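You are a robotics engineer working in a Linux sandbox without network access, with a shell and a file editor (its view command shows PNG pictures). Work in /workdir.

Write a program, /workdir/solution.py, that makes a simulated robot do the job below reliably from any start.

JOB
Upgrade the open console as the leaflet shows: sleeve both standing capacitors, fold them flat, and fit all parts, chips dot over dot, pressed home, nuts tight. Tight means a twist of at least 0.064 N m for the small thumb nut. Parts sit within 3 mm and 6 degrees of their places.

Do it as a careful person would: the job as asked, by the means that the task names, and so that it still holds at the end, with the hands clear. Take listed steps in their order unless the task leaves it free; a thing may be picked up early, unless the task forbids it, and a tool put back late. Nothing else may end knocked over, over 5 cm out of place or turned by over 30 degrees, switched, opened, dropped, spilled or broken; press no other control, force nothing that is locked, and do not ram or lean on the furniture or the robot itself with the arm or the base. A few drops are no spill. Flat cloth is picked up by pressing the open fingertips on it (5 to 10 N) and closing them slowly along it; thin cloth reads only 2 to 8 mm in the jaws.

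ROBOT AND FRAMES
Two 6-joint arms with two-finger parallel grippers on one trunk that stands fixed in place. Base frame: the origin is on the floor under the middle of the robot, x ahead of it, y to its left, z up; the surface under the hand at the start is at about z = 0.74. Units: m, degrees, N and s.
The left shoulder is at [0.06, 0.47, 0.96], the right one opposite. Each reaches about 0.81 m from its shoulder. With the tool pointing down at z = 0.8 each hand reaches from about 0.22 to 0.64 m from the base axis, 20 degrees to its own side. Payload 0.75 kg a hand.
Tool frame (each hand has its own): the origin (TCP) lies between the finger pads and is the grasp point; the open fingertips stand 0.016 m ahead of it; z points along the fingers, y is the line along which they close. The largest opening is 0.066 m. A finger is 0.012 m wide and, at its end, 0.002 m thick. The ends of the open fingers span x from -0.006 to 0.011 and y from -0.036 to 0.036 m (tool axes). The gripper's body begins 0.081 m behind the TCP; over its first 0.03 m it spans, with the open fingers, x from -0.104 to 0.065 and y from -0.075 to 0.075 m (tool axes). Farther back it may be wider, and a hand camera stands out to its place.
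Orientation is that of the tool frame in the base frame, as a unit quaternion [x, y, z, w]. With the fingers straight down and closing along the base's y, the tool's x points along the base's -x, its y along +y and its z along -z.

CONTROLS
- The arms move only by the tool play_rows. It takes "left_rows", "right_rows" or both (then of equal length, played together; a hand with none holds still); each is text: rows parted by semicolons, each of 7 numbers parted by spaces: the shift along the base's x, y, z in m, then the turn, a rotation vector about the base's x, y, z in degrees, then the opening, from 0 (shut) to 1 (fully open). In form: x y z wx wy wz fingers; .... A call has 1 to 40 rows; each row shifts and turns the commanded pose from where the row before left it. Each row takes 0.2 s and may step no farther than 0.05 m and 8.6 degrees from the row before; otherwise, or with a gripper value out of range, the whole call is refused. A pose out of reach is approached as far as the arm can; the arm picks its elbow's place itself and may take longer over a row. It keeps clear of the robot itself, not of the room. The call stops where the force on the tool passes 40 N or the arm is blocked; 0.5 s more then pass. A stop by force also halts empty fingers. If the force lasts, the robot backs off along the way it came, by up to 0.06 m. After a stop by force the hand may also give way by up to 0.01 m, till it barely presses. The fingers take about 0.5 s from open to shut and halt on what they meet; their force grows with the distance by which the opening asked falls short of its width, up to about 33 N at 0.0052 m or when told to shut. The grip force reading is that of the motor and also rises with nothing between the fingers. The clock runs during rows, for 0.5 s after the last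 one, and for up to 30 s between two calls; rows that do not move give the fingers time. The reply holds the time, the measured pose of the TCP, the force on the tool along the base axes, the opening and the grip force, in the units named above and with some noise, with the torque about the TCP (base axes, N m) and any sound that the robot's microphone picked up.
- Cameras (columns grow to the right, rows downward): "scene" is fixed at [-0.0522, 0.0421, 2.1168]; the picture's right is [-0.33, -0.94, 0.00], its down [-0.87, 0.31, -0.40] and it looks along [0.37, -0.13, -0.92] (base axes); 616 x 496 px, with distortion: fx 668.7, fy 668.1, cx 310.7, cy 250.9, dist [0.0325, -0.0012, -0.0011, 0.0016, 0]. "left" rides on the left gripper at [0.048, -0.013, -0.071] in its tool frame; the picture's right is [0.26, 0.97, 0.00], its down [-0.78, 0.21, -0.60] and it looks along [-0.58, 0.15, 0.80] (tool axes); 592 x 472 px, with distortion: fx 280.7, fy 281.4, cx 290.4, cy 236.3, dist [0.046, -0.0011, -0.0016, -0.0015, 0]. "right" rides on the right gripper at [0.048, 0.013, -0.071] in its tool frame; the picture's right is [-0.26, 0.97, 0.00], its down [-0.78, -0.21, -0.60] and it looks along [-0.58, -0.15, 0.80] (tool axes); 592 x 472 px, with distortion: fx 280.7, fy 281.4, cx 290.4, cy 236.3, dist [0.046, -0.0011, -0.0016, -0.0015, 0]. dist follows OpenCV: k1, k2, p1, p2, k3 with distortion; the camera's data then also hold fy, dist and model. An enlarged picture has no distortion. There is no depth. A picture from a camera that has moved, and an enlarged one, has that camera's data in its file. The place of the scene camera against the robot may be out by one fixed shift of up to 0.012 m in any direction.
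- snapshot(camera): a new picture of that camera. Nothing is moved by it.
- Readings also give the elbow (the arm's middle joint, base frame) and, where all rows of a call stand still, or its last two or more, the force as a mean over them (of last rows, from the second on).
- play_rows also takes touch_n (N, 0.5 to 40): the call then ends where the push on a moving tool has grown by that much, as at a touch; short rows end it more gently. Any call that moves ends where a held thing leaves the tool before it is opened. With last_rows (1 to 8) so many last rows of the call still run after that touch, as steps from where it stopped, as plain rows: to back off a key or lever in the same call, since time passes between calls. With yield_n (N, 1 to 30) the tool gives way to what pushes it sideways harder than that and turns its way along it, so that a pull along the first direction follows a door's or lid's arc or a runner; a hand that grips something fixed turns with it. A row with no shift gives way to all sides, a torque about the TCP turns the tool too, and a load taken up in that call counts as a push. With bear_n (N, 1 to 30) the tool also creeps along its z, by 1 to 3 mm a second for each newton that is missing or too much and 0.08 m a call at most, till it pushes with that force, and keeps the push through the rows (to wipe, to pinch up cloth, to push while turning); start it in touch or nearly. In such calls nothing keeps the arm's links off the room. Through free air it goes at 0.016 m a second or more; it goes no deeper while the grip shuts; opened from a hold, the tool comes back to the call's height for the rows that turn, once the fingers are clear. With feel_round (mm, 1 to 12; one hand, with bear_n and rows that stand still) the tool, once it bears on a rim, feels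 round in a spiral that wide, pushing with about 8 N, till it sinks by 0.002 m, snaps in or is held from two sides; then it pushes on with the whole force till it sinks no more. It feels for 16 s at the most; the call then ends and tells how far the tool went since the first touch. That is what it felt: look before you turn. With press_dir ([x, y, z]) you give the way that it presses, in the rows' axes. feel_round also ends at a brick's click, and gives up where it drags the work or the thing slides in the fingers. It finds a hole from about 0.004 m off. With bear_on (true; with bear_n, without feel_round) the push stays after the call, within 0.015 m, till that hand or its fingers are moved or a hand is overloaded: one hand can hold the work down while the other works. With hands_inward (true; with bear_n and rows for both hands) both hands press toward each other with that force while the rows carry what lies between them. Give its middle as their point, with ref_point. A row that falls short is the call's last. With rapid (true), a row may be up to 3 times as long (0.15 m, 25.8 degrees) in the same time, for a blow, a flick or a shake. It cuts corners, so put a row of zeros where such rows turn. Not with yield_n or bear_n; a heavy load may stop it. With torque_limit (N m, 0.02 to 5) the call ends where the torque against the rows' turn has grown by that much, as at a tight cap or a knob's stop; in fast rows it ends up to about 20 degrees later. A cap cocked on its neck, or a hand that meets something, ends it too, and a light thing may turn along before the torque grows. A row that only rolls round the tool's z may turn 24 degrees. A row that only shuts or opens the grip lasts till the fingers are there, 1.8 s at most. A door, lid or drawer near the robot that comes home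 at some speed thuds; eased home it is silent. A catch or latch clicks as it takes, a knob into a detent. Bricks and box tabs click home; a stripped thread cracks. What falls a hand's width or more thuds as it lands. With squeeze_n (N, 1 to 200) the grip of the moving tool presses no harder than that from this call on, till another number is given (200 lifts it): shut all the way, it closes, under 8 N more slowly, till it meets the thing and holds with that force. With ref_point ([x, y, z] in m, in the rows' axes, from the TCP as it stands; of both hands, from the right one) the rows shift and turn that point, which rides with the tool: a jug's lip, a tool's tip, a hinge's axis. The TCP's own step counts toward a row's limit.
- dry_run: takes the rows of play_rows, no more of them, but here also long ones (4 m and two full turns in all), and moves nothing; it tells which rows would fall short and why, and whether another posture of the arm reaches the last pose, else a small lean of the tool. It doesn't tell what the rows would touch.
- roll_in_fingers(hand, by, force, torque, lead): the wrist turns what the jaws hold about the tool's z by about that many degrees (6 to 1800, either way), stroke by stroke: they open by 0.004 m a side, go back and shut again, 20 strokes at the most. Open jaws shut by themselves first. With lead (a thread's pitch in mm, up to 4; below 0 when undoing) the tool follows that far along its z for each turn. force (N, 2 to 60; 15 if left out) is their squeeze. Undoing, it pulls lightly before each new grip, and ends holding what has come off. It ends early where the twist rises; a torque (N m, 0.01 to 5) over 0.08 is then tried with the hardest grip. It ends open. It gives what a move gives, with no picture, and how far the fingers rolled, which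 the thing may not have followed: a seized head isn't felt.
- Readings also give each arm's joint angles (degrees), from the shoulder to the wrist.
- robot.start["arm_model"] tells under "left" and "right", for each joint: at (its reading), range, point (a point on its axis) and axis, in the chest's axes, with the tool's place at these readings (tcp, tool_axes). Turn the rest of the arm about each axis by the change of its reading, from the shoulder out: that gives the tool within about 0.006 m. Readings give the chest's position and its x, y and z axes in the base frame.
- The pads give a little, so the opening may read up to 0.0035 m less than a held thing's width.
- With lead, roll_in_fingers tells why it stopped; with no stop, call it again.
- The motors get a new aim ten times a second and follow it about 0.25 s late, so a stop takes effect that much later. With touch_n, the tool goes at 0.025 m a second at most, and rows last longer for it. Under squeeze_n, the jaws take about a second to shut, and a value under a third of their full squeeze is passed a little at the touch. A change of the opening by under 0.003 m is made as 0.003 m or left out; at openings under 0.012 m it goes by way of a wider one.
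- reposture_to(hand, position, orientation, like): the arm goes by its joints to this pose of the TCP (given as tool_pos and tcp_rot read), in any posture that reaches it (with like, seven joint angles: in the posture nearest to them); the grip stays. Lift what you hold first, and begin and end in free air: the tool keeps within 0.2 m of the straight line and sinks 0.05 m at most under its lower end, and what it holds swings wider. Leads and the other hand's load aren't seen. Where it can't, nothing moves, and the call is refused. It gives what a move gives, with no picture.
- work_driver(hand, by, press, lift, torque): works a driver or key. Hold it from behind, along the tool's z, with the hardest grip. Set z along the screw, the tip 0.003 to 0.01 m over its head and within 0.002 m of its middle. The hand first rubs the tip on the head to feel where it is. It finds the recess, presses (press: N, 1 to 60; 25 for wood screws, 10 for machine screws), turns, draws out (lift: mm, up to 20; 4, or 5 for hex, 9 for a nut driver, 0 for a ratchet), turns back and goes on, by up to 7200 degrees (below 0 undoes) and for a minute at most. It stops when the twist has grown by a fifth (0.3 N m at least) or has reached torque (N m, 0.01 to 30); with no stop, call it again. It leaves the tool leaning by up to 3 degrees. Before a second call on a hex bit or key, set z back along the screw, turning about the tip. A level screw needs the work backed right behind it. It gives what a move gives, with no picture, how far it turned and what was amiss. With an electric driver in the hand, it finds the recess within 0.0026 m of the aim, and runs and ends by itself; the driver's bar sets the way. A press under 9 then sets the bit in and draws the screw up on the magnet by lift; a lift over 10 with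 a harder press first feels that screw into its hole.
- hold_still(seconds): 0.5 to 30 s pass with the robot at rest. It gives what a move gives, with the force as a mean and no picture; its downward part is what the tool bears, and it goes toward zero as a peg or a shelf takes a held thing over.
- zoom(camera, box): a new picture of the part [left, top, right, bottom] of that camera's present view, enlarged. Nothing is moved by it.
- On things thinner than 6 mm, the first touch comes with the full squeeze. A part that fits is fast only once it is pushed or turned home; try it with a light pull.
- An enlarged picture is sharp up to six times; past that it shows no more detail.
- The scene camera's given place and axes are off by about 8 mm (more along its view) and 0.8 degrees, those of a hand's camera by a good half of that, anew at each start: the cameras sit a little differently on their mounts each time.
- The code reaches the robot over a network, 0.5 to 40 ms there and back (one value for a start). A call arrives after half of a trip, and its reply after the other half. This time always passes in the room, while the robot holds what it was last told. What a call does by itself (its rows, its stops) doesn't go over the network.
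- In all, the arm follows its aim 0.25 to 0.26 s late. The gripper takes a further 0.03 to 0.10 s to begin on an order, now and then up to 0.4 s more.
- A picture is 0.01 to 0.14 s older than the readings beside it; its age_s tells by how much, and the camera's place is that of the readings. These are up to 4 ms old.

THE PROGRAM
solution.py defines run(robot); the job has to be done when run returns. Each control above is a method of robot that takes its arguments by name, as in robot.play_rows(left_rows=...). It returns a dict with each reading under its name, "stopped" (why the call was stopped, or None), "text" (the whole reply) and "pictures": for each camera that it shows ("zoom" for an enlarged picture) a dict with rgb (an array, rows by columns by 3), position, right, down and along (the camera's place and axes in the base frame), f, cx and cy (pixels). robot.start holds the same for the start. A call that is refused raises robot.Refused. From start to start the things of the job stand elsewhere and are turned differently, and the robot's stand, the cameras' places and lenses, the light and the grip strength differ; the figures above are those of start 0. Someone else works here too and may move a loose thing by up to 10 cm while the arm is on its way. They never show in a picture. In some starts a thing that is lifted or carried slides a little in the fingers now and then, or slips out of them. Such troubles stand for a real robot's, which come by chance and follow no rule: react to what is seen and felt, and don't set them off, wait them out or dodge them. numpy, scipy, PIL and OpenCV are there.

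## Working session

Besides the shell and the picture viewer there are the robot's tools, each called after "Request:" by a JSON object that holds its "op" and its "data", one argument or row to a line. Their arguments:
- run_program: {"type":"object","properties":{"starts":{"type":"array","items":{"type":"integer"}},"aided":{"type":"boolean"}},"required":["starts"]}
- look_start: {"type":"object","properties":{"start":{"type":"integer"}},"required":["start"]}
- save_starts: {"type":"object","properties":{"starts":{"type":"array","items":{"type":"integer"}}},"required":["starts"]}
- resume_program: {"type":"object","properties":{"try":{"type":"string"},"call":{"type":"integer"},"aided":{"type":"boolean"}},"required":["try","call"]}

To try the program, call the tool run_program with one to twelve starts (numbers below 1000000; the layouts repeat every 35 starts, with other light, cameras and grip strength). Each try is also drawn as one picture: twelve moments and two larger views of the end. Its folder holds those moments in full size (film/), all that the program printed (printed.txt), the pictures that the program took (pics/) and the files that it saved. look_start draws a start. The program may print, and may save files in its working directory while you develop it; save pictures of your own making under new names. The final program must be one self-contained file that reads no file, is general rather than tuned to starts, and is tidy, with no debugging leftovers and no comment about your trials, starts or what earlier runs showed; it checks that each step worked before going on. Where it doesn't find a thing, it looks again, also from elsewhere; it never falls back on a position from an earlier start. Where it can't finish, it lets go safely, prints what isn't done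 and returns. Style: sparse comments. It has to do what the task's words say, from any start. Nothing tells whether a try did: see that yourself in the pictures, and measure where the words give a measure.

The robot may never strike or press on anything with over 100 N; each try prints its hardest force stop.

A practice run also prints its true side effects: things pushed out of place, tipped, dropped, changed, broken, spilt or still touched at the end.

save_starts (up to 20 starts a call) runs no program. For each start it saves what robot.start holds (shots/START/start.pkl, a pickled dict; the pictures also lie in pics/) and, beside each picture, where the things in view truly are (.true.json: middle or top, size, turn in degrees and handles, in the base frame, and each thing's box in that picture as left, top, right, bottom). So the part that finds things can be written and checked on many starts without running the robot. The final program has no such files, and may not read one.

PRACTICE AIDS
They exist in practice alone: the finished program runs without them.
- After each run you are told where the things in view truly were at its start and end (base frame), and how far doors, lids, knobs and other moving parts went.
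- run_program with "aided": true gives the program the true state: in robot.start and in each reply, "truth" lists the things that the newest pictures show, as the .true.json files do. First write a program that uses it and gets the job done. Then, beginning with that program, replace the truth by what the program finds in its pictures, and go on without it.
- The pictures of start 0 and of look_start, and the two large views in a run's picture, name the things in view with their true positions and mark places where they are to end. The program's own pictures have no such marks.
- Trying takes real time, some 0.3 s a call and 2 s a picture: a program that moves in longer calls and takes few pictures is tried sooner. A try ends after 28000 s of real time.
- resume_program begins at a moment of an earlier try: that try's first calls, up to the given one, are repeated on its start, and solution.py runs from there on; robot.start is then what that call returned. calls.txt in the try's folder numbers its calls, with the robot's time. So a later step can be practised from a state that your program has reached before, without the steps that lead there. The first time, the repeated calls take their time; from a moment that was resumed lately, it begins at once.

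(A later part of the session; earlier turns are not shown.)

```bash
cd /workdir; cat src/c_models.py src/e_room.py
```

```text
from c_hand import *


# ---------------------------------------------------------------- the console
# Console frame: origin under its middle, x along it towards the A/V socket, y towards the cartridge slot.

PCB, SOCKET_TOP = 20.0, 24.4
CAPACITORS, CAP_PIVOT, CAP_TOP = ((-84, 2), (-52, 2)), 28.0, 52.0
STUDS, STUD_TOP = ((-20, -4), (70, -4)), 38.8
CAPACITOR = rod(0, 0, 6, (39.5 - CAP_PIVOT, CAP_TOP - CAP_PIVOT), weight=0.5)
LEAD = rod(0, 0, 2, (0, 60 - CAP_PIVOT))


def socket(x, y, pins, length, foot, top):
    rings = [rod(x + (i - (pins - 1) / 2) * 2.54, y + s * 7.62, 1.9, top, 1, 'gold', weight=0.6)
             for i in range(pins) for s in (-1, 1)]
    return [box(span(x, length), span(y, 20), (foot, top - 0.1), -1, 'black', corner=0.5),
            box(span(x, length - 8), span(y, 8), (top, top), 1, 'green'),
            rod(x - length / 2 + 2, y, 2.7, top, 1, 'white')] + rings


def outline(xs, ys, width=0.9):
    return ([box(span(x, width), ys, (PCB, PCB), 1, weight=0.5) for x in xs]
            + [box(xs, span(y, width), (PCB, PCB), 1, weight=0.5) for y in ys])


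def console_pieces():
    pieces = [box(261, 171.5, (2, 17.5), -1, corner=8, weight=0.3),
              box(249, 158.5, (PCB, PCB), 1, corner=4, weight=0.4)]
    for x, y, pins, length in ((-84, -56, 12, 33), (-30, -56, 12, 33), (28, -56, 14, 38), (25, -4, 20, 53)):
        pieces += socket(x, y, pins, length, PCB, SOCKET_TOP)
    pieces += [box(span(88, 52.7), span(-57.3, 14), (22.6, 24.3), -1, weight=0.5),
               box(span(104, 14), span(40, 48), (PCB, 27.1), 1, corner=0.5),
               box(span(104, 5.4), span(40, 36.4), (27.1, 27.1), -1),
               box(span(24, 55.6), span(56, 8.7), (PCB, 34.8), -1, corner=0.5),
               box(span(-102, 26.6), span(42, 50.6), (PCB, 41.7), 0, corner=1, weight=0.6),
               box(span(-102, 25.4), span(42, 49.5), (41.8, 41.8), -1, corner=1, weight=0.6),
               box(span(-52, 14.2), span(58, 8.2), (22.6, 22.6), 1),
               box(span(-52, 9.9), span(58, 4.2), (22.8, 32.7), -1),
               box(span(-52, 10), span(59.6, 1), (32.7, 38.5), 0, weight=0.3),
               rod(76, 64, 9.7, (PCB, 33.2), -1), rod(-110, -8, 6.5, (PCB, 41.2)),
               box(span(-111, 11), span(-28.7, 3.8), (PCB, 32.5), corner=2, weight=0.3)]
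    pieces += [rod(x, y, 3.5, (PCB, STUD_TOP), weight=0.4) for x, y in STUDS]
    pieces += [rod(x, y, 4.5, (22.3, 26.7), -1) for x, y in ((-76.1, 68.2), (-28.1, 70.2), (69.9, 36.2))]
    pieces += [box(span(24 + (i - 7.5) * 3, 1.55), span(56 + s * 1.8, 2), (34.9, 34.9), 1, weight=0.6)
               for i in range(16) for s in (-1, 1)]
    pieces += [box(span(x, 6), span(-72.1, 2.3), (21.8, 21.8), 1, corner=0.8) for x in (-106, -57, -2, 54)]
    pieces += [box(span(x, w), span(y, h), (21.9, 21.9), 1, weight=0.6) for x, y, w, h in (
        (-52.3, 25.9, 37, 5.8), (28.3, 29.9, 42.8, 5.8), (104.1, -11.3, 5.9, 23.6),
        (-84, -17.3, 5.8, 23.6), (-52, -17.3, 5.8, 23.6))]
    pieces += outline((-29.8, 80), (-25.25, 17)) + outline((-90.4, -77.6), (-35.3, 5))
    pieces += outline((-58.2, -45.6), (-35.3, 5))
    pieces += [box(span(x, w), 150, (PCB, PCB), 1, weight=0.5) for x, w in ((-122.6, 2.9), (123, 3.6))]
    pieces += [box(238, span(y, 2.9), (PCB, PCB), 1, weight=0.5) for y in (-77.6, 77.6)]
    return pieces


# ---------------------------------------------------------------- the tray
# Tray frame: origin on its floor, in the middle.

TABLE, FLOOR = 740.0, 745.0
PADS = ((-25, 280, 20, 36), (-25, 200, 20, 36), (-95, 300, 20, 40), (35, -205, 20, 56), (-35, -235, 20, 60),
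        (60, -305, 52, 18), (65, 295, 49, 25))
PEGS = ((-95, 230), (-95, 185))


def tray_pieces():
    return ([box(span(s * 147.5, 4.6), 712, (-5, 6), -1) for s in (-1, 1)]
            + [box(292, span(s * 357.5, 4.6), (-5, 6), -1) for s in (-1, 1)]
            + [box(span(x, a), span(y, b), (0, 8), 1, 'pink', weight=2) for x, y, a, b in PADS]
            + [rod(x, y, 5.4, (0, 9), -1) for x, y in PEGS])


# ---------------------------------------------------------------- the parts
# Each part's frame lies at the middle of its foot, with the console's axes once it is fitted.

PAD_POINTS = np.array([[x, 0, z] for x in np.linspace(-0.7, 7.5, 5) for z in (15.6, 14.4, 13.2, 12)])
TIP_MIDDLE = np.array([3.4, 0, TIP])


class Grip:
    """Two opposite sides by which a part can be held: the axis across them and the box that they bound."""

    def __init__(self, axis, sides, cost=0.0, fits=True, slide=(0,)):
        self.axis, self.lo, self.hi, self.cost, self.fits, self.slide = axis, sides.lo, sides.hi, cost, fits, slide

    def holds(self):
        """For each way of coming in, tool poses in the part's frame and how poorly each holds."""
        across, middle, size = np.eye(3)[self.axis], (self.lo + self.hi) / 2, self.hi - self.lo
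        others = [i for i in range(3) if i != self.axis]
        longer = np.eye(3)[max(others, key=lambda i: size[i])]
        for flip in (1, -1):
            for a in np.arange(48) * 7.5 * DEG:
                ahead = rot(across, a) @ np.eye(3)[others[1]]
                R = np.c_[np.cross(flip * across, ahead), flip * across, ahead]
                to_edge = np.min(size / 2 / (np.abs(ahead) + 1e-9))
                depths = np.minimum([0.6, 1.4, 2.2, 3, 4, 5.5, 7.5, 10], 2 * to_edge + 3)
                tips = np.array([middle + s * longer + (d - to_edge) * ahead for s in self.slide for d in depths])
                pads = (PAD_POINTS - TIP_MIDDLE) @ R.T + tips[:, None] - middle
                inside = np.clip(np.min((size / 2 - np.abs(pads))[..., others], -1) + 0.5, 0, 1).sum(1)
                poor = 2.5 / (inside + 1e-3) + 1.0 / np.tile(depths, len(self.slide)) ** 2
                yield [pose(R, t - R @ TIP_MIDDLE) for t in tips], poor + 0.02 * np.abs(np.repeat(self.slide, 8))


class Kind:
    """What a part looks like, how it can be held and how it can lie."""

    def __init__(self, name, pieces, hull, grips, rests, turns=1, two_ended=False, squeeze=15):
        self.name, self.shape, self.hull, self.grips, self.squeeze = name, Shape(pieces, 1.0), hull, grips, squeeze
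        self.round = turns > 2
        self.outer = np.concatenate([hull_points(p) for p in hull])
        self.middle = (self.outer.min(0) + self.outer.max(0)) / 2
        self.radius = norm(self.outer - self.middle).max()
        self.rests = [pose(R, -R @ self.middle * [1, 1, 0] - EZ * np.min(self.outer @ R[2])) for R in rests]
        ends = [np.eye(4)] + [pose(rot(EY, np.pi), 2 * self.middle * EZ)] * two_ended
        self.likes = np.array([E @ pose(rot(EZ, 2 * np.pi * k / turns)) for E in ends for k in range(turns)])
        self._holds = None

    def holds(self):
        """Tool poses by way and place, their costs, and each way's grip."""
        if self._holds is None:
            ways = [(np.resize(G, (24, 4, 4)), np.where(np.arange(24) < len(G), np.resize(poor, 24) + g.cost, np.inf), g)
                    for g in self.grips for G, poor in g.holds()]
            count = 8 * max(len(g.slide) for g in self.grips)
            G, cost, grips = zip(*ways)
            self._holds = np.array(G)[:, :count], np.array(cost)[:, :count], grips
        return self._holds


def corners(lo, hi):
    return np.array([[x, y, z] for x in (lo[0], hi[0]) for y in (lo[1], hi[1]) for z in (lo[2], hi[2])], float)


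def hull_points(p):
    P = corners(p.lo, p.hi)
    if not p.round:
        return P
    middle, across = (p.lo + p.hi) / 2, np.arange(3) != p.axis
    turns = [rot(np.eye(3)[p.axis], a) for a in np.arange(4) * 22.5 * DEG]
    return np.concatenate([(P - middle) * np.where(across, 0.5 ** 0.5, 1) @ R + middle for R in turns])


UPRIGHT, UPSIDE_DOWN = np.eye(3), rot(EX, np.pi)
ON_SIDES, ON_ENDS = ([rot(axis, s * np.pi / 2) for s in (1, -1)] for axis in (EX, EY))


def chip(name, pins, paint):
    length = pins * 2.54 + 1.6
    places = [((i - (pins - 1) / 2) * 2.54, s) for i in range(pins) for s in (-1, 1)]
    pieces = [box(length, 14, (4.6, 8), 0 if paint == 'orange' else -1, 'black'),
              box(length - 1, 13, (8.01, 8.01), 0, paint, weight=0),
              rod(3.5 - length / 2, 0, 4.5, 8.1, 1, 'white', weight=1.5)]
    pieces += [box(span(x, 1.45), span(s * 7.4, 0.7), (4.5, 6.3), weight=0.25) for x, s in places]
    pieces += [box(span(x, 0.5), span(s * 7.62, 0.25), (0, 4.5), weight=0.08) for x, s in places]
    grips = [Grip(1, box(length, 15.6, (2.5, 8)), slide=(0, -length / 4, length / 4)),
             Grip(0, box(length, 14, (4.6, 8)), 0.1), Grip(2, box(length, 14, (0, 8)), 2, False)]
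    return Kind(name, pieces, [box(length, 15.6, (0, 8))], grips, [UPRIGHT, *ON_SIDES, UPSIDE_DOWN])


def card():
    board = box(108, 40, (10.4, 12), 0, 'purple', corner=3)
    pieces = [board, rod(-45, 0, 4.65, 12.05), rod(45, 0, 4.65, 12.05),
              box(span(-28, 11.7), span(15.45, 6.9), (12, 15.3), 1, 'yellow')]
    pieces += [box(span(x, 7.85), span(13.85, 7.2), (12, 13.3), -1, weight=0.5) for x in (-8.05, 5.95, 19.85)]
    pieces += socket(0, 0, 20, 53, 12, 16.4) + [box(52, 18, (4.4, 10.4), -1, weight=0.2)]
    hull = [board, box(53, 20, (0, 16.4)), box(span(-28, 11.7), span(15.45, 6.9), (12, 15.3))]
    grips = [Grip(1, box(100, 40, (7, 12)), slide=(0, -14, 14)), Grip(1, box(53, 20, (12, 16.4)), 1.0)]
    return Kind('upgrade card', pieces, hull, grips, [UPRIGHT, UPSIDE_DOWN])


def jack():
    body, tongue = box(15.8, 54, (5, 27), -1, 'black', corner=0.5), box(4.5, 36, (0, 5), -1, weight=0.5)
    pieces, barrels = [body, tongue], []
    for y, paint in ((-17.15, 'yellow'), (0, 'white'), (17.15, 'red')):
        barrels.append(rod(y, 17, 8.15, (9.8, 17.8), 0, axis=0, weight=0.6))
        pieces += [rod(0, y, 8.9, 27.1, 1, paint), rod(y, 17, 12, (8, 9.8), 1, paint, axis=0, weight=0.6)]
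    return Kind('jack block', pieces + barrels, [body, tongue] + barrels, [Grip(1, body)],
                [rot(EY, 39 * DEG), rot(EY, -np.pi / 2), UPSIDE_DOWN])


def heat_sink():
    pieces = [box(25.2, 9, (0, 25), -1, 'black'), box(10.65, 5, (25.1, 25.1), -1, weight=0.6)]
    pieces += [box(span((i - 2.5) * 5, 1.05), 16, (0, 25), -1, weight=1 if i % 5 == 0 else 0.5) for i in range(6)]
    body = box(26, 16, (0, 25))
    return Kind('heat sink', pieces, [body], [Grip(0, body), Grip(1, body, 0.2), Grip(2, body, 1, False)],
                [UPRIGHT, ON_SIDES[0], ON_ENDS[0], UPSIDE_DOWN], 2)


def lid():
    body = box(29.3, 53, (0.2, 10), 0, 'metal')
    pieces = [body] + [rod(0, y, 4.2, 10.05, -1) for y in (-14, 14)]
    return Kind('modulator lid', pieces, [box(30.5, 54.5, (0, 10))], [Grip(0, body, slide=(0, -10, 10)), Grip(1, body, 0.2)],
                [UPRIGHT, ON_SIDES[0], ON_ENDS[0], UPSIDE_DOWN], 2)


def guide():
    body = box(72, 22, (0, 26), 0, 'grey', corner=2)
    pieces = [body, box(66.9, 16.9, (26.05, 26.05), -1, corner=1)]
    return Kind('cartridge guide', pieces, [body], [Grip(1, body, slide=(0, -16, 16)), Grip(2, body, 1, False)],
                [UPRIGHT, ON_SIDES[0], UPSIDE_DOWN], 2)


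def tube(name, diameter, bore, length, tone, paint, collar=0.0, **more):
    body = rod(0, 0, diameter, (collar, length), tone, paint)
    solids = [body] + [rod(0, 0, 9.4, (0, collar), tone, paint)] * (collar > 0)
    holes = [rod(0, 0, bore, length + 0.05, -1), rod(0, 0, bore, -0.05, -1, facing=-1)]
    grips = [Grip(1, box(3, diameter, (collar, length))), Grip(2, box(0.8 * diameter, 0.8 * diameter, (0, length)), 1, False)]
    rests = [UPRIGHT] * (length < 2 * diameter) + [ON_ENDS[0]] + [UPSIDE_DOWN] * (collar > 0)
    return Kind(name, solids + holes, solids, grips, rests, 24, collar == 0, **more)


MEMORY, BOOT, GRAPHICS = chip('memory chip', 12, 'black'), chip('boot chip', 14, 'orange'), chip('graphics chip', 20, 'black')
CARD, JACK, SINK, LID, GUIDE = card(), jack(), heat_sink(), lid(), guide()
SLEEVE = tube('sleeve', 8.5, 6.9, 26, -1, 'black', squeeze=5)
SPACER = tube('spacer', 11, 4.6, 11.4, 0, 'white')
NUT = tube('thumb nut', 13, 4.3, 13, 0, 'gold', 3.8)
KINDS = (SLEEVE, BOOT, MEMORY, SPACER, CARD, NUT, GRAPHICS, LID, SINK, JACK, GUIDE)

STEPS = ([(SLEEVE, (*at, CAP_PIVOT)) for at in CAPACITORS]
         + [(BOOT, (28, -56, 19.8)), (MEMORY, (-30, -56, 19.8)), (MEMORY, (-84, -56, 19.8))]
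         + [(SPACER, (*at, PCB)) for at in STUDS] + [(CARD, (25, -4, 21))] + [(NUT, (*at, 33)) for at in STUDS]
         + [(GRAPHICS, (25, -4, 32.8)), (LID, (-102, 42, 32.5)), (SINK, (-52, 58, 22.6)),
            (JACK, (104, 40, 22.1)), (GUIDE, (24, 56, PCB))])
from d_arm import *


# ---------------------------------------------------------------- room for the hand

def lattice(lo, hi, step):
    """Points on the faces of a box."""
    axes = [np.linspace(a, b, int(np.ceil((b - a) / step)) + 1) for a, b in zip(lo, hi)]
    P = np.stack(np.meshgrid(*axes), -1).reshape(-1, 3)
    return P[np.any((P <= np.array(lo) + 1e-6) | (P >= np.array(hi) - 1e-6), 1)]


def finger_points(levels, step):
    rings = []
    for z in levels:
        d = TIP - z
        lo, hi = (-2 - 0.364 * d, 0.09 * d, z), (8.8 + 0.2 * d + 0.5 * max(d - 50, 0), min(2 + 0.44 * d, 32), z)
        P = lattice(lo, hi, step)
        rings.append(P[np.any((P <= lo)[:, :2] | (P >= hi)[:, :2], 1)])
    return np.concatenate(rings)


FINGER_END = finger_points((16, 13, 9, 5, 0, -5, -10, -16), 3.2)
FINGER_ROOT = finger_points((-24, -34, -44, -56, -70), 11)
HAND_BODY = np.concatenate([lattice((-38, -75, -111), (38, 75, -79), 16), lattice((-106, -24, -140), (-45, 24, -93), 16),
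                            lattice((38, -28, -95), (62, 28, -66), 16), lattice((-42, -42, -240), (42, 42, -130), 45)])


class Terrain:
    """Heights over the table, on a grid of one millimetre."""

    ORIGIN, SIZE = np.array([100, -760]), (850, 1460)

    def __init__(self, level):
        self.fine = np.full(self.SIZE, level, np.float32) if np.isscalar(level) else level.copy()
        self._wide = None

    def raise_to(self, points, height):
        hull = cv2.convexHull(np.round((points[:, :2] - self.ORIGIN)[:, ::-1]).astype(np.int32))
        (x0, y0), (x1, y1) = np.maximum(hull.min((0, 1)), 0), np.maximum(hull.max((0, 1)) + 1, 0)
        patch = self.fine[y0:y1, x0:x1]
        if patch.size:
            np.maximum(patch, cv2.fillConvexPoly(np.zeros_like(patch), hull - [x0, y0], float(height)), out=patch)
        self._wide = None

    def add(self, pieces, M):
        for p in pieces:
            if not p.flat:
                P = apply(M, hull_points(p))
                self.raise_to(P, P[:, 2].max())

    def height(self, P, wide=False):
        if wide and self._wide is None:
            self._wide = cv2.dilate(self.fine, np.ones((17, 17), np.uint8))
        i = np.clip((P[..., 0] - self.ORIGIN[0] + 0.5).astype(int), 0, self.SIZE[0] - 1)
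        j = np.clip((P[..., 1] - self.ORIGIN[1] + 0.5).astype(int), 0, self.SIZE[1] - 1)
        return (self._wide if wide else self.fine)[i, j]

    def over(self, tools, points, wide):
        """How high above the terrain the lowest of the points stands, for each tool pose."""
        lowest, points = np.zeros(len(tools)), np.c_[points, np.ones(len(points))].astype(np.float32)
        for k in range(0, len(tools), 200):
            P = points @ np.swapaxes(tools[k:k + 200, :3], 1, 2).astype(np.float32)
            lowest[k:k + 200] = np.min(P[..., 2] - self.height(P, wide), 1)
        return lowest

    def body_room(self, tools, gap):
        return self.over(tools, np.concatenate([HAND_BODY] + both_fingers(FINGER_ROOT, gap)), True)

    def tip_room(self, tools, gap, wide=False):
        return self.over(tools, np.concatenate(both_fingers(FINGER_END[::3 if wide else 1], gap)), wide)

    def room(self, tools, gap, load=None):
        room = np.minimum(self.body_room(tools, gap), self.tip_room(tools, gap, True))
        return room if load is None else np.minimum(room, self.over(tools, load, True))


def poses(R, p):
    M = np.zeros((len(R), 4, 4))
    M[:, :3, :3], M[:, :3, 3], M[:, 3, 3] = R, p, 1
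    return M


def hand_turns(leans, headings=12, rolls=18):
    """Orientations of a hand that points down, or leans by one of the given angles."""
    out = [rot([np.cos(a), np.sin(a), 0], lean * DEG) @ spin(2, np.arange(rolls) * 2 * np.pi / rolls) @ rot(EY, np.pi)
           for lean in leans for a in np.arange(headings if lean else 1) * 2 * np.pi / headings]
    return np.concatenate(out)


def effort(q, since):
    return np.max(np.abs(q - since) * [1.5, 1.5, 1, 1, 1, 1], -1)


def travel(arm, q, terrain, load=None):
    """Moves by the joints to q, over everything in between."""
    up, home = np.array([0, -1, 0, 0, 1, 0]), np.array([0, -8, 100, 0, 85, 0]) * DEG

    def leg(a, b, step):
        return np.linspace(a, b, int(np.max(np.abs(b - a)) / (step * DEG)) + 2)[1:]

    def room(qs):
        return terrain.room(np.array([arm.tool_at(x) for x in qs]), max(arm.gap, arm.opening), load)

    def rows(a, b):
        tools = [arm.chain.tool(x) for x in [a, *leg(a, b, 3)]]
        steps = np.array([apart(A, B) for A, B in zip(tools, tools[1:])]) / [46, 8 * DEG]
        return np.linspace(a, b, int(steps.max() * len(steps)) + 2)[1:]

    if arm.adrift and room([arm.q])[0] > 60:
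        arm.repose(arm.q)
    ends = room([arm.goal, q])
    short = effort(q, arm.goal) < 12 * DEG
    needs = min(ends[0] - 2, 10), min(ends.min() - 2, 12) if short else 24, min(ends[1] - 2, 10)
    for draw_in in (0, 0.3, 0.7):
        for lift in np.array([0, 2.5, 5, 8, 12, 17, 24]) * DEG:
            a, b = (np.clip(x + lift * up, np.minimum(LOWEST, x), np.maximum(HIGHEST, x)) for x in (arm.goal, q))
            c, d = (x + draw_in * (home - x) * [0, 1, 1, 0, 1, 0] for x in (a, b))
            stops = arm.goal, a, c, d, b, q
            legs = [(x, y, needs[k]) for x, y, k in zip(stops, stops[1:], (0, 1, 1, 1, 2)) if k == 1 or lift]
            if all(room(leg(x, y, 2)).min() >= need for x, y, need in legs):
                ways = [rows(x, y) for x, y, _ in legs if np.any(x != y)]
                arm.through([x for way in ways for x in (*way, way[-1])])
                return
    raise Trouble('no free way for the arm')


def viewpoints(arm, point, distance, terrain, load=None, pixel=(0.0, -0.42)):
    """Joint poses that show the point clear of the fingers, and how far from straight down each looks."""
    R = hand_turns((0, 10, 20, 30, 42))
    ray = arm.mount[:3, :3] @ unit(np.r_[pixel, 1])
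    tools = poses(R, point - R @ (arm.mount[:3, 3] + distance * ray))
    q = arm.solve(tools)
    good = np.flatnonzero(arm.reaches(q, 2 * DEG) & (np.abs(q[:, 3]) < 70 * DEG))
    good = good[terrain.room(tools[good], JAWS, load) > 14] if len(good) else good
    return q[good], R[good] @ ray
```

```bash
cd /workdir; cat src/f_bench.py src/g_plan.py src/h_hands.py dev/aid.py dev/spy.py
```

```text
from e_room import *


# ---------------------------------------------------------------- the bench

CONSOLE, TRAY = Shape(console_pieces(), 2.0), Shape(tray_pieces(), 4.0)
PARKED = {'left': (290, 410, 1010), 'right': (290, -470, 1010)}


def level(M, z):
    """The same place and heading, level and at the given height."""
    return pose(rot(EZ, np.arctan2(M[1, 0], M[0, 0])), (M[0, 3], M[1, 3], z))


def green_outline(view):
    """The middle and heading of the largest green patch, and whether it has the board's size."""
    rgb = view.soft(1.5)
    green = (rgb[..., 1] > 1.12 * rgb[..., 0] + 6) & (rgb[..., 1] > 1.08 * rgb[..., 2] + 3) & (view.blocked == 0)
    green = cv2.morphologyEx(green.astype(np.uint8), cv2.MORPH_CLOSE, np.ones((7, 7), np.uint8))
    patches = cv2.findContours(cv2.morphologyEx(green, cv2.MORPH_OPEN, np.ones((5, 5), np.uint8)),
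                               cv2.RETR_EXTERNAL, cv2.CHAIN_APPROX_NONE)[0]
    grounds = [view.on_level(c[:, 0], FLOOR + PCB)[:, :2].astype(np.float32) for c in patches]
    grounds = [g for g in grounds if norm(g.mean(0) - [470, -50]) < 300]
    if not grounds:
        return None
    middle, size, heading = cv2.minAreaRect(max(grounds, key=cv2.contourArea))
    return pose(rot(EZ, (heading + 90 * (size[0] < size[1])) * DEG), (*middle, FLOOR))


def placed(piece, M):
    """A copy of the piece, moved by a pose that keeps its sides about parallel to the axes."""
    R, moved = np.round(M[:3, :3]), copy.copy(piece)
    middle, half = apply(M, (piece.lo + piece.hi) / 2), np.abs(R) @ (piece.hi - piece.lo) / 2
    moved.lo, moved.hi = middle - half, middle + half
    moved.axis = int(np.argmax(np.abs(R[:, piece.axis])))
    moved.facing = piece.facing * int(R[moved.axis, piece.axis])
    return moved


class Part:
    """A part and where it lies; once it is fitted, seat is its pose on the console."""

    def __init__(self, kind, M):
        self.kind, self.pose, self.seat = kind, M, None

    @property
    def middle(self):
        return apply(self.pose, self.kind.middle)


class Bench:
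    """What is known of the bench, and how the arms are measured against it."""

    def __init__(self, robot):
        self.robot = robot
        self.arms = [Arm(robot, side) for side in ('right', 'left')]
        self.console = self.tray = None
        self.parts, self.folded, self.clutter, self.surveyed = [], [False, False], [], False
        self.random = np.random.default_rng(0)
        self._board = None, None

    def fitted(self):
        return [p for p in self.parts if p.seat is not None]

    def set_console(self, M):
        self.console = level(M, FLOOR)
        for part in self.fitted():
            part.pose = self.console @ part.seat

    def capacitor(self, k):
        """The pose on the console of a capacitor's pivot, with z along the capacitor."""
        return pose(rot(EX, np.pi / 2 * self.folded[k]), (*CAPACITORS[k], CAP_PIVOT))

    def board(self):
        """The console with all that is fitted, as one shape."""
        state = [p.seat.tobytes() for p in self.fitted()] + self.folded
        if state != self._board[0]:
            pieces = CONSOLE.pieces + [placed(CAPACITOR, self.capacitor(k)) for k in (0, 1)]
            for part in self.fitted():
                pieces += [placed(p, part.seat) for p in part.kind.shape.pieces if p.weight >= 0.5]
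            for p in pieces[len(CONSOLE.pieces):]:
                p.weight *= 0.3
            self._board = state, Shape(pieces, 2.0)
        return self._board[1]

    def terrain(self, without=()):
        land = Terrain(TABLE)
        x, y = (455, -50) if self.tray is None else self.tray[:2, 3]
        unsure = 50 * (self.tray is None)
        for lo, hi in (((0, -190), (175, 190)), ((0, -800), (950, y - 535)), ((x - 75 - unsure, y + 555 - unsure), (950, 800))):
            land.raise_to(corners((*lo, 0), (*hi, 0)), 2000)
        for rise in range(0, 330, 10):
            land.raise_to(corners((x + 162 - unsure + 0.25 * rise, y - 350, 0), (950, y + 240, 0)), TABLE + rise + 10)
        land.raise_to(corners((x + 175, y + 370, 0), (950, 800, 0)), TABLE + 50)
        if not self.surveyed:
            land.raise_to(corners((190, -800, 0), (950, 800, 0)), FLOOR + 35)
            land.raise_to(corners((x - 150, y - 210, 0), (950, y + 190, 0)), FLOOR + 62)
            return land
        land.add([box(300, 720, (-5, 0))] + TRAY.pieces, self.tray)
        land.add([box(262, 172, (0, PCB + 2.6))] + CONSOLE.pieces, self.console)
        for k in (0, 1):
            land.add([CAPACITOR, LEAD], self.console @ self.capacitor(k))
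        for part in self.parts:
            if part not in without:
                land.add(part.kind.hull, part.pose)
        for points in self.clutter:
            land.raise_to(points, points[:, 2].max())
        return land

    def parking(self, arm):
        return arm.solve(pose(rot(EY, np.pi), PARKED[arm.side]))

    def park(self, arm):
        travel(arm, self.parking(arm), self.terrain())

    def find_console(self, arm):
        """Finds the console with no knowledge of where it stands."""
        aim = np.array([470, -50, FLOOR + PCB])
        for attempt in range(6):
            q, rays = viewpoints(arm, aim, 380, self.terrain())
            cost = angle(rays, -EZ) + 0.3 * np.abs(q[:, 5] - q[:, 0]) + self.random.uniform(0, 0.2 * attempt, len(q))
            travel(arm, q[np.argmin(cost)], self.terrain())
            view = arm.look()
            M = green_outline(view)
            if M is not None:
                fits = [fit_edges(CONSOLE, view, M @ pose(rot(EZ, turn)), reach, stiffness(30, 8))
                        for turn in (0, np.pi) for reach in (12, 24)]
                fit = max(fits, key=lambda f: f.score)
                spy.log('find', [f.score for f in fits], fit.seen); spy.show(view, 'find', (CONSOLE, fit.pose))  #dev
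                if fit.score > 0.55:
                    return view, fit
                aim = apply(M, [0, 0, PCB])
        raise Trouble('the console was not found')

    def take_sighting(self, arm, view, fit):
        tool = inv(fit.pose) @ view.camera @ inv(arm.mount)
        doubt = 0.3 * np.linalg.inv(carried(fit.info, tool)) + np.linalg.inv(stiffness(0.35, 0.12))
        arm.learn(self.console @ tool, np.linalg.inv(doubt))

    def calibrate(self, arm):
        """Learns the arm's errors from pictures of the console, taken in unlike postures."""
        view, fit = self.find_console(arm)
        first = self.console is None
        if first:
            self.console = level(fit.pose, FLOOR)
        self.take_sighting(arm, view, fit)
        for attempt in range(14):
            misses = attempt + 1 - len(arm.sightings)
            point = self.console[:3, 3] + [-20, 50 if arm.side == 'left' else -50, PCB]
            q, rays = viewpoints(arm, point, (230, 190, 160)[min(attempt, 2)], self.terrain())
            seen = np.array([s[0] for s in arm.sightings])
            novelty = np.min(norm((q[:, None] - seen) * [3, 1.5, 1, 1, 2, 0.5]), 1)
            cost = 0.25 * effort(q, arm.goal) - novelty + 3 * np.maximum(angle(rays, -EZ) - 40 * DEG, 0)
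            travel(arm, q[np.argmin(cost + self.random.uniform(0, 0.2 + 0.3 * misses, len(q)))], self.terrain())
            view = arm.look((60, 0, 532, 376))
            wide = len(arm.sightings) < 4
            fit = track(CONSOLE, view, self.console, 45 if wide else 15, stiffness(20, 6), (-4, 0, 4) if wide else (0,))
            fit = fit_edges(CONSOLE, view, fit.pose, 8, stiffness(20, 6))
            spy.log('cal', fit.score, fit.seen, untwist(inv(self.console) @ fit.pose) / [1, 1, 1, DEG, DEG, DEG])  #dev
            if fit.score > 0.6 and fit.seen > 300:
                self.take_sighting(arm, view, fit)
            if len(arm.sightings) >= 7:
                break
        if len(arm.sightings) < 4:
            raise Trouble('the console could not be measured')
        spy.log('calibrated', arm.side, arm.offsets / DEG, untwist(arm.base), untwist(self.console))  #dev

    def square_up(self):
        """Shifts and turns all that is known so that the measured shoulders lie where the robot has them."""
        true = np.array([arm.chain.shoulder for arm in self.arms])
        seen = np.array([apply(arm.base, arm.chain.shoulder) for arm in self.arms])
        back = shift(true.mean(0) * [1, 1, 0]) @ pose(swing((seen[1] - seen[0]) * [1, 1, 0], true[1] - true[0]))
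        back = back @ shift(-seen.mean(0) * [1, 1, 0])
        self.console = back @ self.console
        for arm in self.arms:
            arm.base, arm.sightings = back @ arm.base, [(q, back @ tool, info) for q, tool, info in arm.sightings]
        spy.log('square', norm(seen[1] - seen[0]), untwist(self.console))  #dev

    def prepare(self):
        for arm in self.arms:
            arm.repose(self.parking(arm))
        for arm in self.arms:
            for turn in (0, 25, -25, 50):
                if turn:
                    travel(arm, self.parking(arm) + [0, 0, 0, 0, 0, turn * DEG], self.terrain())
                if arm.find_mount():
                    break
        for arm in self.arms:
            self.calibrate(arm)
            self.park(arm)
        self.square_up()
from f_bench import *


# ---------------------------------------------------------------- choosing how to hold a part

TIP_CORNERS = np.array([[x, y, TIP] for x in (-2, 8.8) for y in (0, 2)])
HAND_OUTLINE = np.concatenate([corners((-38, -75, -111), (38, 75, -79)), corners((-106, -24, -140), (-45, 24, -93)),
                               corners((38, -28, -95), (62, 28, -66)), corners((-42, -42, -240), (42, 42, -130))])
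MARGINS = ((5.0, 0.0), (3.0, 0.25), (1.6, 0.7))


def hand_cost(arm, tools, terrain, gap, rise=30.0, lean_cost=0.7):
    """How awkward each tool pose is, coming down from above; infinite where it can't be done."""
    cost = np.full(len(tools), np.inf)
    lean = np.arccos(np.clip(-tools[:, 2, 2], -1, 1))
    k = np.flatnonzero(lean < 72 * DEG)
    q, raised = arm.solve(tools[k]), arm.solve(shift(0, 0, rise) @ tools[k])
    fine = arm.reaches(q, 0.5 * DEG) & arm.reaches(raised, 0.5 * DEG)
    k, q = k[fine], q[fine]
    fine = terrain.over(tools[k], HAND_OUTLINE, True) > 4
    k, q = k[fine], q[fine] / DEG
    room = terrain.body_room(tools[k], gap)
    strain = (np.maximum(56 - q[:, 2], 0) / 24) ** 2 + (np.maximum(np.abs(q[:, 3]) - 50, 0) / 60) ** 2
    strain += (np.maximum(32 - q[:, 4], 0) / 18) ** 2 + (np.maximum(np.abs(q[:, 5]) - 120, 0) / 80) ** 2
    cost[k] = np.where(room > 4, strain + lean_cost * (lean[k] / (45 * DEG)) ** 2 + 3 / np.maximum(room, 1), np.inf)
    return cost


class Chances:
    """The cost of each hold on a part at one pose, and which of its like poses and which opening that takes."""

    def __init__(self, arm, kind, M, terrain, seat=False, floor=None, lean_cost=0.7):
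        G, poor, grips = kind.holds()
        widths = np.array([(g.hi - g.lo)[g.axis] for g in grips])
        likes = M @ kind.likes[::1 if floor is None or not kind.round else 2]
        self.pose, self.likes = M, likes
        self.cost = np.full(poor.shape, np.inf)
        self.like, self.margin = np.zeros(poor.shape, int), np.zeros(poor.shape)
        for width in np.unique(widths):
            ways = np.flatnonzero((widths == width) & [g.fits or not seat for g in grips])
            tools = (likes[:, None] @ G[ways, 4]).reshape(-1, 4, 4)
            coarse = hand_cost(arm, tools, terrain, min(width + 10, JAWS), lean_cost=lean_cost)
            coarse = (coarse + 3 * np.abs(tools[:, 2, 1]) * kind.round).reshape(len(likes), -1)
            for rank in np.argsort(coarse, 0)[:1 if floor is not None else 10]:
                use = np.isfinite(coarse[rank, np.arange(len(ways))])
                if use.any():
                    self._weigh(ways[use], rank[use], coarse[rank[use], np.flatnonzero(use)], G, width, terrain, floor)

    def _weigh(self, ways, like, coarse, G, width, terrain, floor):
        tools = (self.likes[like][:, None] @ G[ways]).reshape(-1, 4, 4)
        if floor is not None:
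            tips = np.concatenate(both_fingers(TIP_CORNERS, width + 10))
            rooms = [np.min(tools[:, 2, :3] @ tips.T, 1) + tools[:, 2, 3] - floor]
        else:
            swept = [terrain.tip_room(tools, min(width + 2 * m, JAWS)) for m in (0, 1.6, 3.2, 5, 6.6)]
            rooms = [np.min(swept[:n], 0) for n in (5, 4, 3)]
        for room, (margin, extra) in zip(rooms, MARGINS):
            cost = np.where(room > 0.25, extra + 0.3 / np.maximum(room, 0.1) ** 1.5, np.inf).reshape(len(ways), -1)
            cost = cost + coarse[:, None]
            better = cost < self.cost[ways]
            for mine, new in ((self.cost, cost), (self.like, like[:, None]), (self.margin, margin)):
                mine[ways] = np.where(better, new, mine[ways])


class Move:
    """One hold on a part, from where it lies to its seat or to a free spot."""

    def __init__(self, arm, kind, start, end, index, final):
        G, _, grips = kind.holds()
        self.arm, self.hold, self.final = arm, G[index], final
        self.axis = grips[index[0]].axis
        self.width = (grips[index[0]].hi - grips[index[0]].lo)[self.axis]
        self.like = inv(start.pose) @ start.likes[start.like[index]]
        self.target = end.likes[end.like[index]]
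        self.openings = [min(self.width + 2 * c.margin[index], JAWS) for c in (start, end)]


def free_spots(terrain, tray, radius):
    """Level places with nothing near, and their heights."""
    grid = np.stack(np.meshgrid(np.arange(200, 640, 2.0), np.arange(-520, 440, 2.0), indexing='ij'), -1)
    height = terrain.height(grid)
    on_table = grid[..., 0] > tray[0, 3] - 186
    room = np.max([2 * cv2.distanceTransform(((height == z) & on_table).astype(np.uint8), cv2.DIST_L2, 5)
                   for z in (FLOOR, TABLE)], 0)
    spots = []
    for wish in ((330, 0), (340, 130), (340, -140), (400, 230), (400, -260)):
        cost = norm(grid - wish) + 25 * (height == TABLE) + 4 * np.maximum(radius + 22 - room, 0)
        i, j = np.unravel_index(np.argmin(np.where(room > radius + 7, cost, np.inf)), cost.shape)
        if room[i, j] > radius + 7 and all(norm(grid[i, j] - s[:2]) > 30 for s in spots):
            spots.append(np.r_[grid[i, j], height[i, j]])
    return spots


def plan(bench, part, seat, barred=(), lean_cost=0.7):
    """The first move of the cheapest way to the seat; with no seat, a move to a free spot."""
    kind, terrain = part.kind, bench.terrain([part])
    G, poor, _ = kind.holds()
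    starts = [Chances(arm, kind, part.pose, terrain) for arm in bench.arms]
    for start, arm in zip(starts, bench.arms):
        for side, tool in barred:
            near = np.einsum('ij,...ij', tool[:3, :3], start.likes[start.like][..., :3, :3] @ G[..., :3, :3]) > 2.9
            start.cost = start.cost + 1.5 * near * (side == arm.side)
    ends = [] if seat is None else [Chances(arm, kind, seat, terrain, True, lean_cost=lean_cost) for arm in bench.arms]
    choices = [(starts[a].cost + poor + end.cost, a, end, True) for a, end in enumerate(ends)]
    if min([c[0].min() for c in choices], default=np.inf) > 4.0:
        spots = free_spots(terrain, bench.tray, kind.radius)
        stages = [[Chances(arm, kind, M, terrain, floor=spot[2]) for arm in bench.arms] for spot in spots
                  for rest in kind.rests for turn in range(1 if kind.round and abs(rest[2, 2]) > 0.9 else 12)
                  for M in [pose(rot(EZ, turn * 30 * DEG), spot) @ rest]]
        costs = np.array([[c.cost for c in stage] for stage in stages]).reshape(-1, 2, *poor.shape)
        left = np.zeros(len(stages))
        if ends:
            onward = direct = np.array([end.cost for end in ends])
            for _ in range(3):
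                left = 1.2 + np.min(costs + poor + onward, (1, 2, 3))
                onward = np.minimum(direct, np.min(costs + left[:, None, None, None], 0, initial=np.inf))
        choices += [(starts[a].cost + poor + stage[a].cost + rest, a, stage[a], False)
                    for stage, rest in zip(stages, left) for a in (0, 1)]
    cost, a, end, final = min(choices, key=lambda c: c[0].min(), default=(np.array(np.inf), 0, None, False))
    if not np.isfinite(cost.min()):
        raise Trouble(f'no way to hold the {kind.name}')
    index = np.unravel_index(np.argmin(cost), cost.shape)
    spy.log('plan', kind.name, bench.arms[a].side, 'final' if final else 'stage', cost.min(), starts[a].cost[index], poor[index], end.cost[index], 'tip', apply(G[index], TIP_MIDDLE), 'z', G[index][:3, 2], 'y', G[index][:3, 1])  #dev
    return Move(bench.arms[a], kind, starts[a], end, index, final)
from g_plan import *


# ---------------------------------------------------------------- handling

def about_middle(kind, M, mm, degrees):
    """A prior on a part's pose from doubts along the world's axes, about its middle."""
    return carried(stiffness(mm, degrees), inv(shift(apply(M, kind.middle))) @ M)


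def load_points(kind, held):
    return apply(held, lattice(kind.outer.min(0), kind.outer.max(0), 12))


class Hands(Bench):
    def refit(self, arm, part, radius, prior):
        kind = part.kind
        view = arm.look_at(part.middle, 2 * kind.radius + 2 * radius + 4)
        fit = track(kind.shape, view, part.pose, radius, prior, grain=0.4)
        spy.log('refit', kind.name, fit.score, fit.seen, untwist(inv(part.pose) @ fit.pose) / [1, 1, 1, DEG, DEG, DEG]); spy.show(view, 'refit', (kind.shape, fit.pose))  #dev
        return fit

    def pick(self, part, move):
        arm, kind = move.arm, part.kind
        part.pose = part.pose @ move.like
        arm.opening = min(move.width + 24, JAWS)
        travel(arm, arm.solve(shift(0, 0, 28) @ part.pose @ move.hold), self.terrain())
        prior = about_middle(kind, part.pose, (6, 6, 1.2), (1, 1, 3))
        fit = self.refit(arm, part, 12, prior)
        if fit.score < 0.45:
            raise Trouble(f'the {kind.name} is not where it was')
        part.pose = fit.pose
        tips = apply(part.pose @ move.hold, TIP_MIDDLE)[2]
        arm.line(shift(0, 0, np.clip(apply(part.pose, kind.outer)[:, 2].max() + 6 - tips, 6, 20)) @ part.pose @ move.hold)
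        fit = self.refit(arm, part, 3, about_middle(kind, part.pose, (2, 2, 0.8), (0.7, 0.7, 2)))
        part.pose = fit.pose
        arm.grip(move.openings[0])
        for rise in (3, 0):
            arm.line(shift(0, 0, rise) @ part.pose @ move.hold)
        spy.log('at grasp', arm.tool[:3, 3] - (part.pose @ move.hold)[:3, 3])  #dev
        held = inv(arm.tool) @ part.pose
        arm.grip(0, kind.squeeze)
        arm.send([], rest=3)
        spy.log('gripped', arm.gap, move.width, arm.reply[arm.side + '_gripper_force'])  #dev
        middle = apply(held, kind.middle)
        across = held[:3, move.axis] * np.sign(held[1, move.axis])
        arm.held = arm.taken = shift(middle * [1, 0, 1]) @ pose(swing(across, EY)) @ shift(-middle) @ held
        arm.line(shift(0, 0, 28) @ arm.tool, learn=False)
        spy.log('lifted', arm.gap)  #dev

    def see_held(self, arm, part, view, radius=1.5):
        kind, anchor = part.kind, arm.tool @ arm.taken
        prior = carried(stiffness((1, 0.3, 0.8), (1, 4, 1.5)), shift(-TIP_MIDDLE) @ arm.taken)
        M = arm.tool @ arm.held
        M = Matcher(view, 0.35 * view.f / 90).match(kind.shape, M, radius, False)[1]
        fit = fit_edges(kind.shape, view, M, 0.8 * view.f / 90, prior, anchor)
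        spy.log('held', fit.score, fit.seen, untwist(inv(shift(TIP_MIDDLE)) @ inv(arm.tool) @ fit.pose @ inv(arm.taken) @ shift(TIP_MIDDLE)) / [1, 1, 1, DEG, DEG, DEG])  #dev
        if fit.score > 0.4:
            arm.held = inv(arm.tool) @ fit.pose
        return fit

    def see_console(self, arm, view, screens=(), radius=5):
        fit = track(self.board(), view, self.console, radius, stiffness(4, 1), screens=screens, grain=0.5)
        spy.log('console', fit.score, fit.seen, untwist(inv(self.console) @ fit.pose) / [1, 1, 1, DEG, DEG, DEG])  #dev
        return fit
import sys; sys.path[:0]=['/workdir/dev','/workdir/src']
from g_plan import *
import json,pickle
NAMES={'shrink sleeve':SLEEVE,'boot chip':BOOT,'static memory chip':MEMORY,'nylon spacer':SPACER,'upgrade card':CARD,'small thumb nut':NUT,'graphics chip':GRAPHICS,'modulator lid':LID,'heat sink':SINK,'jack block':JACK,'cartridge guide':GUIDE}
def guesses(t):
    k=NAMES[t['name']];c=np.array(t['centre'])*1000;tl=t['tilt']*DEG
    Rs=[rot(EZ,t['yaw']*DEG)] if tl==0 else [rot(EZ,(t['yaw']+d)*DEG)@rot(ax,s*tl) for d in(0,90,180,270) for ax in(EX,EY) for s in(-1,1)]
    return [pose(R,c-R@k.middle) for R in Rs]
def offline(s,drag=(0,0)):
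    class R: start=pickle.load(open(f'/workdir/shots/{s}/start.pkl','rb'))
    b=Bench(R);T={}
    for c in('scene','left','right'):
        for t in json.load(open(f'/workdir/shots/{s}/pics/000_{c}.true.json'))['things']: T[t['name'],tuple(t['centre'])]=t
    for t in T.values():
        if t['name'] in NAMES:
            k=NAMES[t['name']];G=guesses(t)
            if k is JACK and t['tilt']: G=[M for M in G if (M[2,0]>.9 if t['tilt']==90 else M[2,0]<-.3)] or G
            elif t['tilt']==90 and k is not SLEEVE: G=[M for M in G if abs(M[2,1])>.9]
            b.parts.append(Part(k,G[0]));b.parts[-1].t=t
            if k is LID: b.tray=shift(*(np.array(t['centre'][:2])*1000-[65,295]),FLOOR)
        elif 'console' in t['name']: b.console=pose(rot(EZ,t['yaw']*DEG),np.r_[np.array(t['centre'][:2])*1000+drag,FLOOR])
    b.surveyed=True
    return b
import pickle,time,os,numpy as np,cv2
class Spy:
    """counts calls, gathers truth, logs replies"""
    def __init__(s,robot):
        s._r=robot;s.start=robot.start;s.Refused=robot.Refused;s.n=0;s.truth=[];s.t=0
        s.f=open('replies.pkl','wb');s._keep('start',{},robot.start)
    def _keep(s,name,kw,r):
        for t in r.get('truth') or []:
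            s.truth=[o for o in s.truth if o['name']!=t['name'] or (np.linalg.norm(np.subtract(o['centre'],t['centre']))>0.008 and any(k in t['name'] for k in('sleeve','spacer','nut','static','capac')))]+[t]
        s.t=r.get('t',s.t)
        d={k:v for k,v in r.items() if k!='pictures'};d['pictures']={c:{k:v for k,v in p.items() if k!='rgb'} for c,p in (r.get('pictures') or {}).items()}
        pickle.dump((s.n,name,kw,d),s.f);s.f.flush()
    def __getattr__(s,name):
        def call(**kw):
            s.n+=1
            r=getattr(s._r,name)(**kw);s._keep(name,kw,r);return r
        return call
S=None
def start(robot):
    global S,F,V
    S=Spy(robot);F=open('log.txt','w');V=open('views.pkl','wb');np.set_printoptions(precision=2,suppress=True,linewidth=200);return S
def log(*a):
    if S is None: print(*a);return
    print(f'[{S.n} {S.t:.0f}s]',*[round(float(x),2) if isinstance(x,(float,np.floating)) else x for x in a],file=F,flush=True)
def keep(view,arm,**kw):
    if S is None: return
    view.n=S.n
    pickle.dump(dict(n=S.n,side=arm.side,cam=view.camera,mount=arm.mount,gap=arm.gap,f=view.f,cx=view.middle[0],cy=view.middle[1],**kw),V);V.flush()
def state(tag,**kw):
    if S is not None: pickle.dump(dict(n=S.n,tag=tag,**kw),V);V.flush()
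def show(view,tag,*items):
    if S is None: return
    from a_base import inv,apply
    im=np.ascontiguousarray((255*(view.rgb[...,::-1]/255.)**.75).astype(np.uint8))
    for (shape,M),col in zip(items,[(0,255,255),(255,0,255),(0,0,255)]+[(255,255,0)]*50):
        L=inv(view.camera)@M
        for u in view.pixel(apply(L,shape.edges(inv(L)[:3,3])[0])):
            if np.abs(u).max()<3000: cv2.circle(im,tuple((u*16).astype(int)),14,col,-1,cv2.LINE_AA,4)
    cv2.putText(im,f'{getattr(view,"n",S.n)} {tag}',(4,16),0,0.55,(0,255,255),2)
    os.makedirs('dbg',exist_ok=True);cv2.imwrite(f'dbg/{getattr(view,"n",S.n):04d}_{tag.split()[0]}.jpg',im,[1,85])
```

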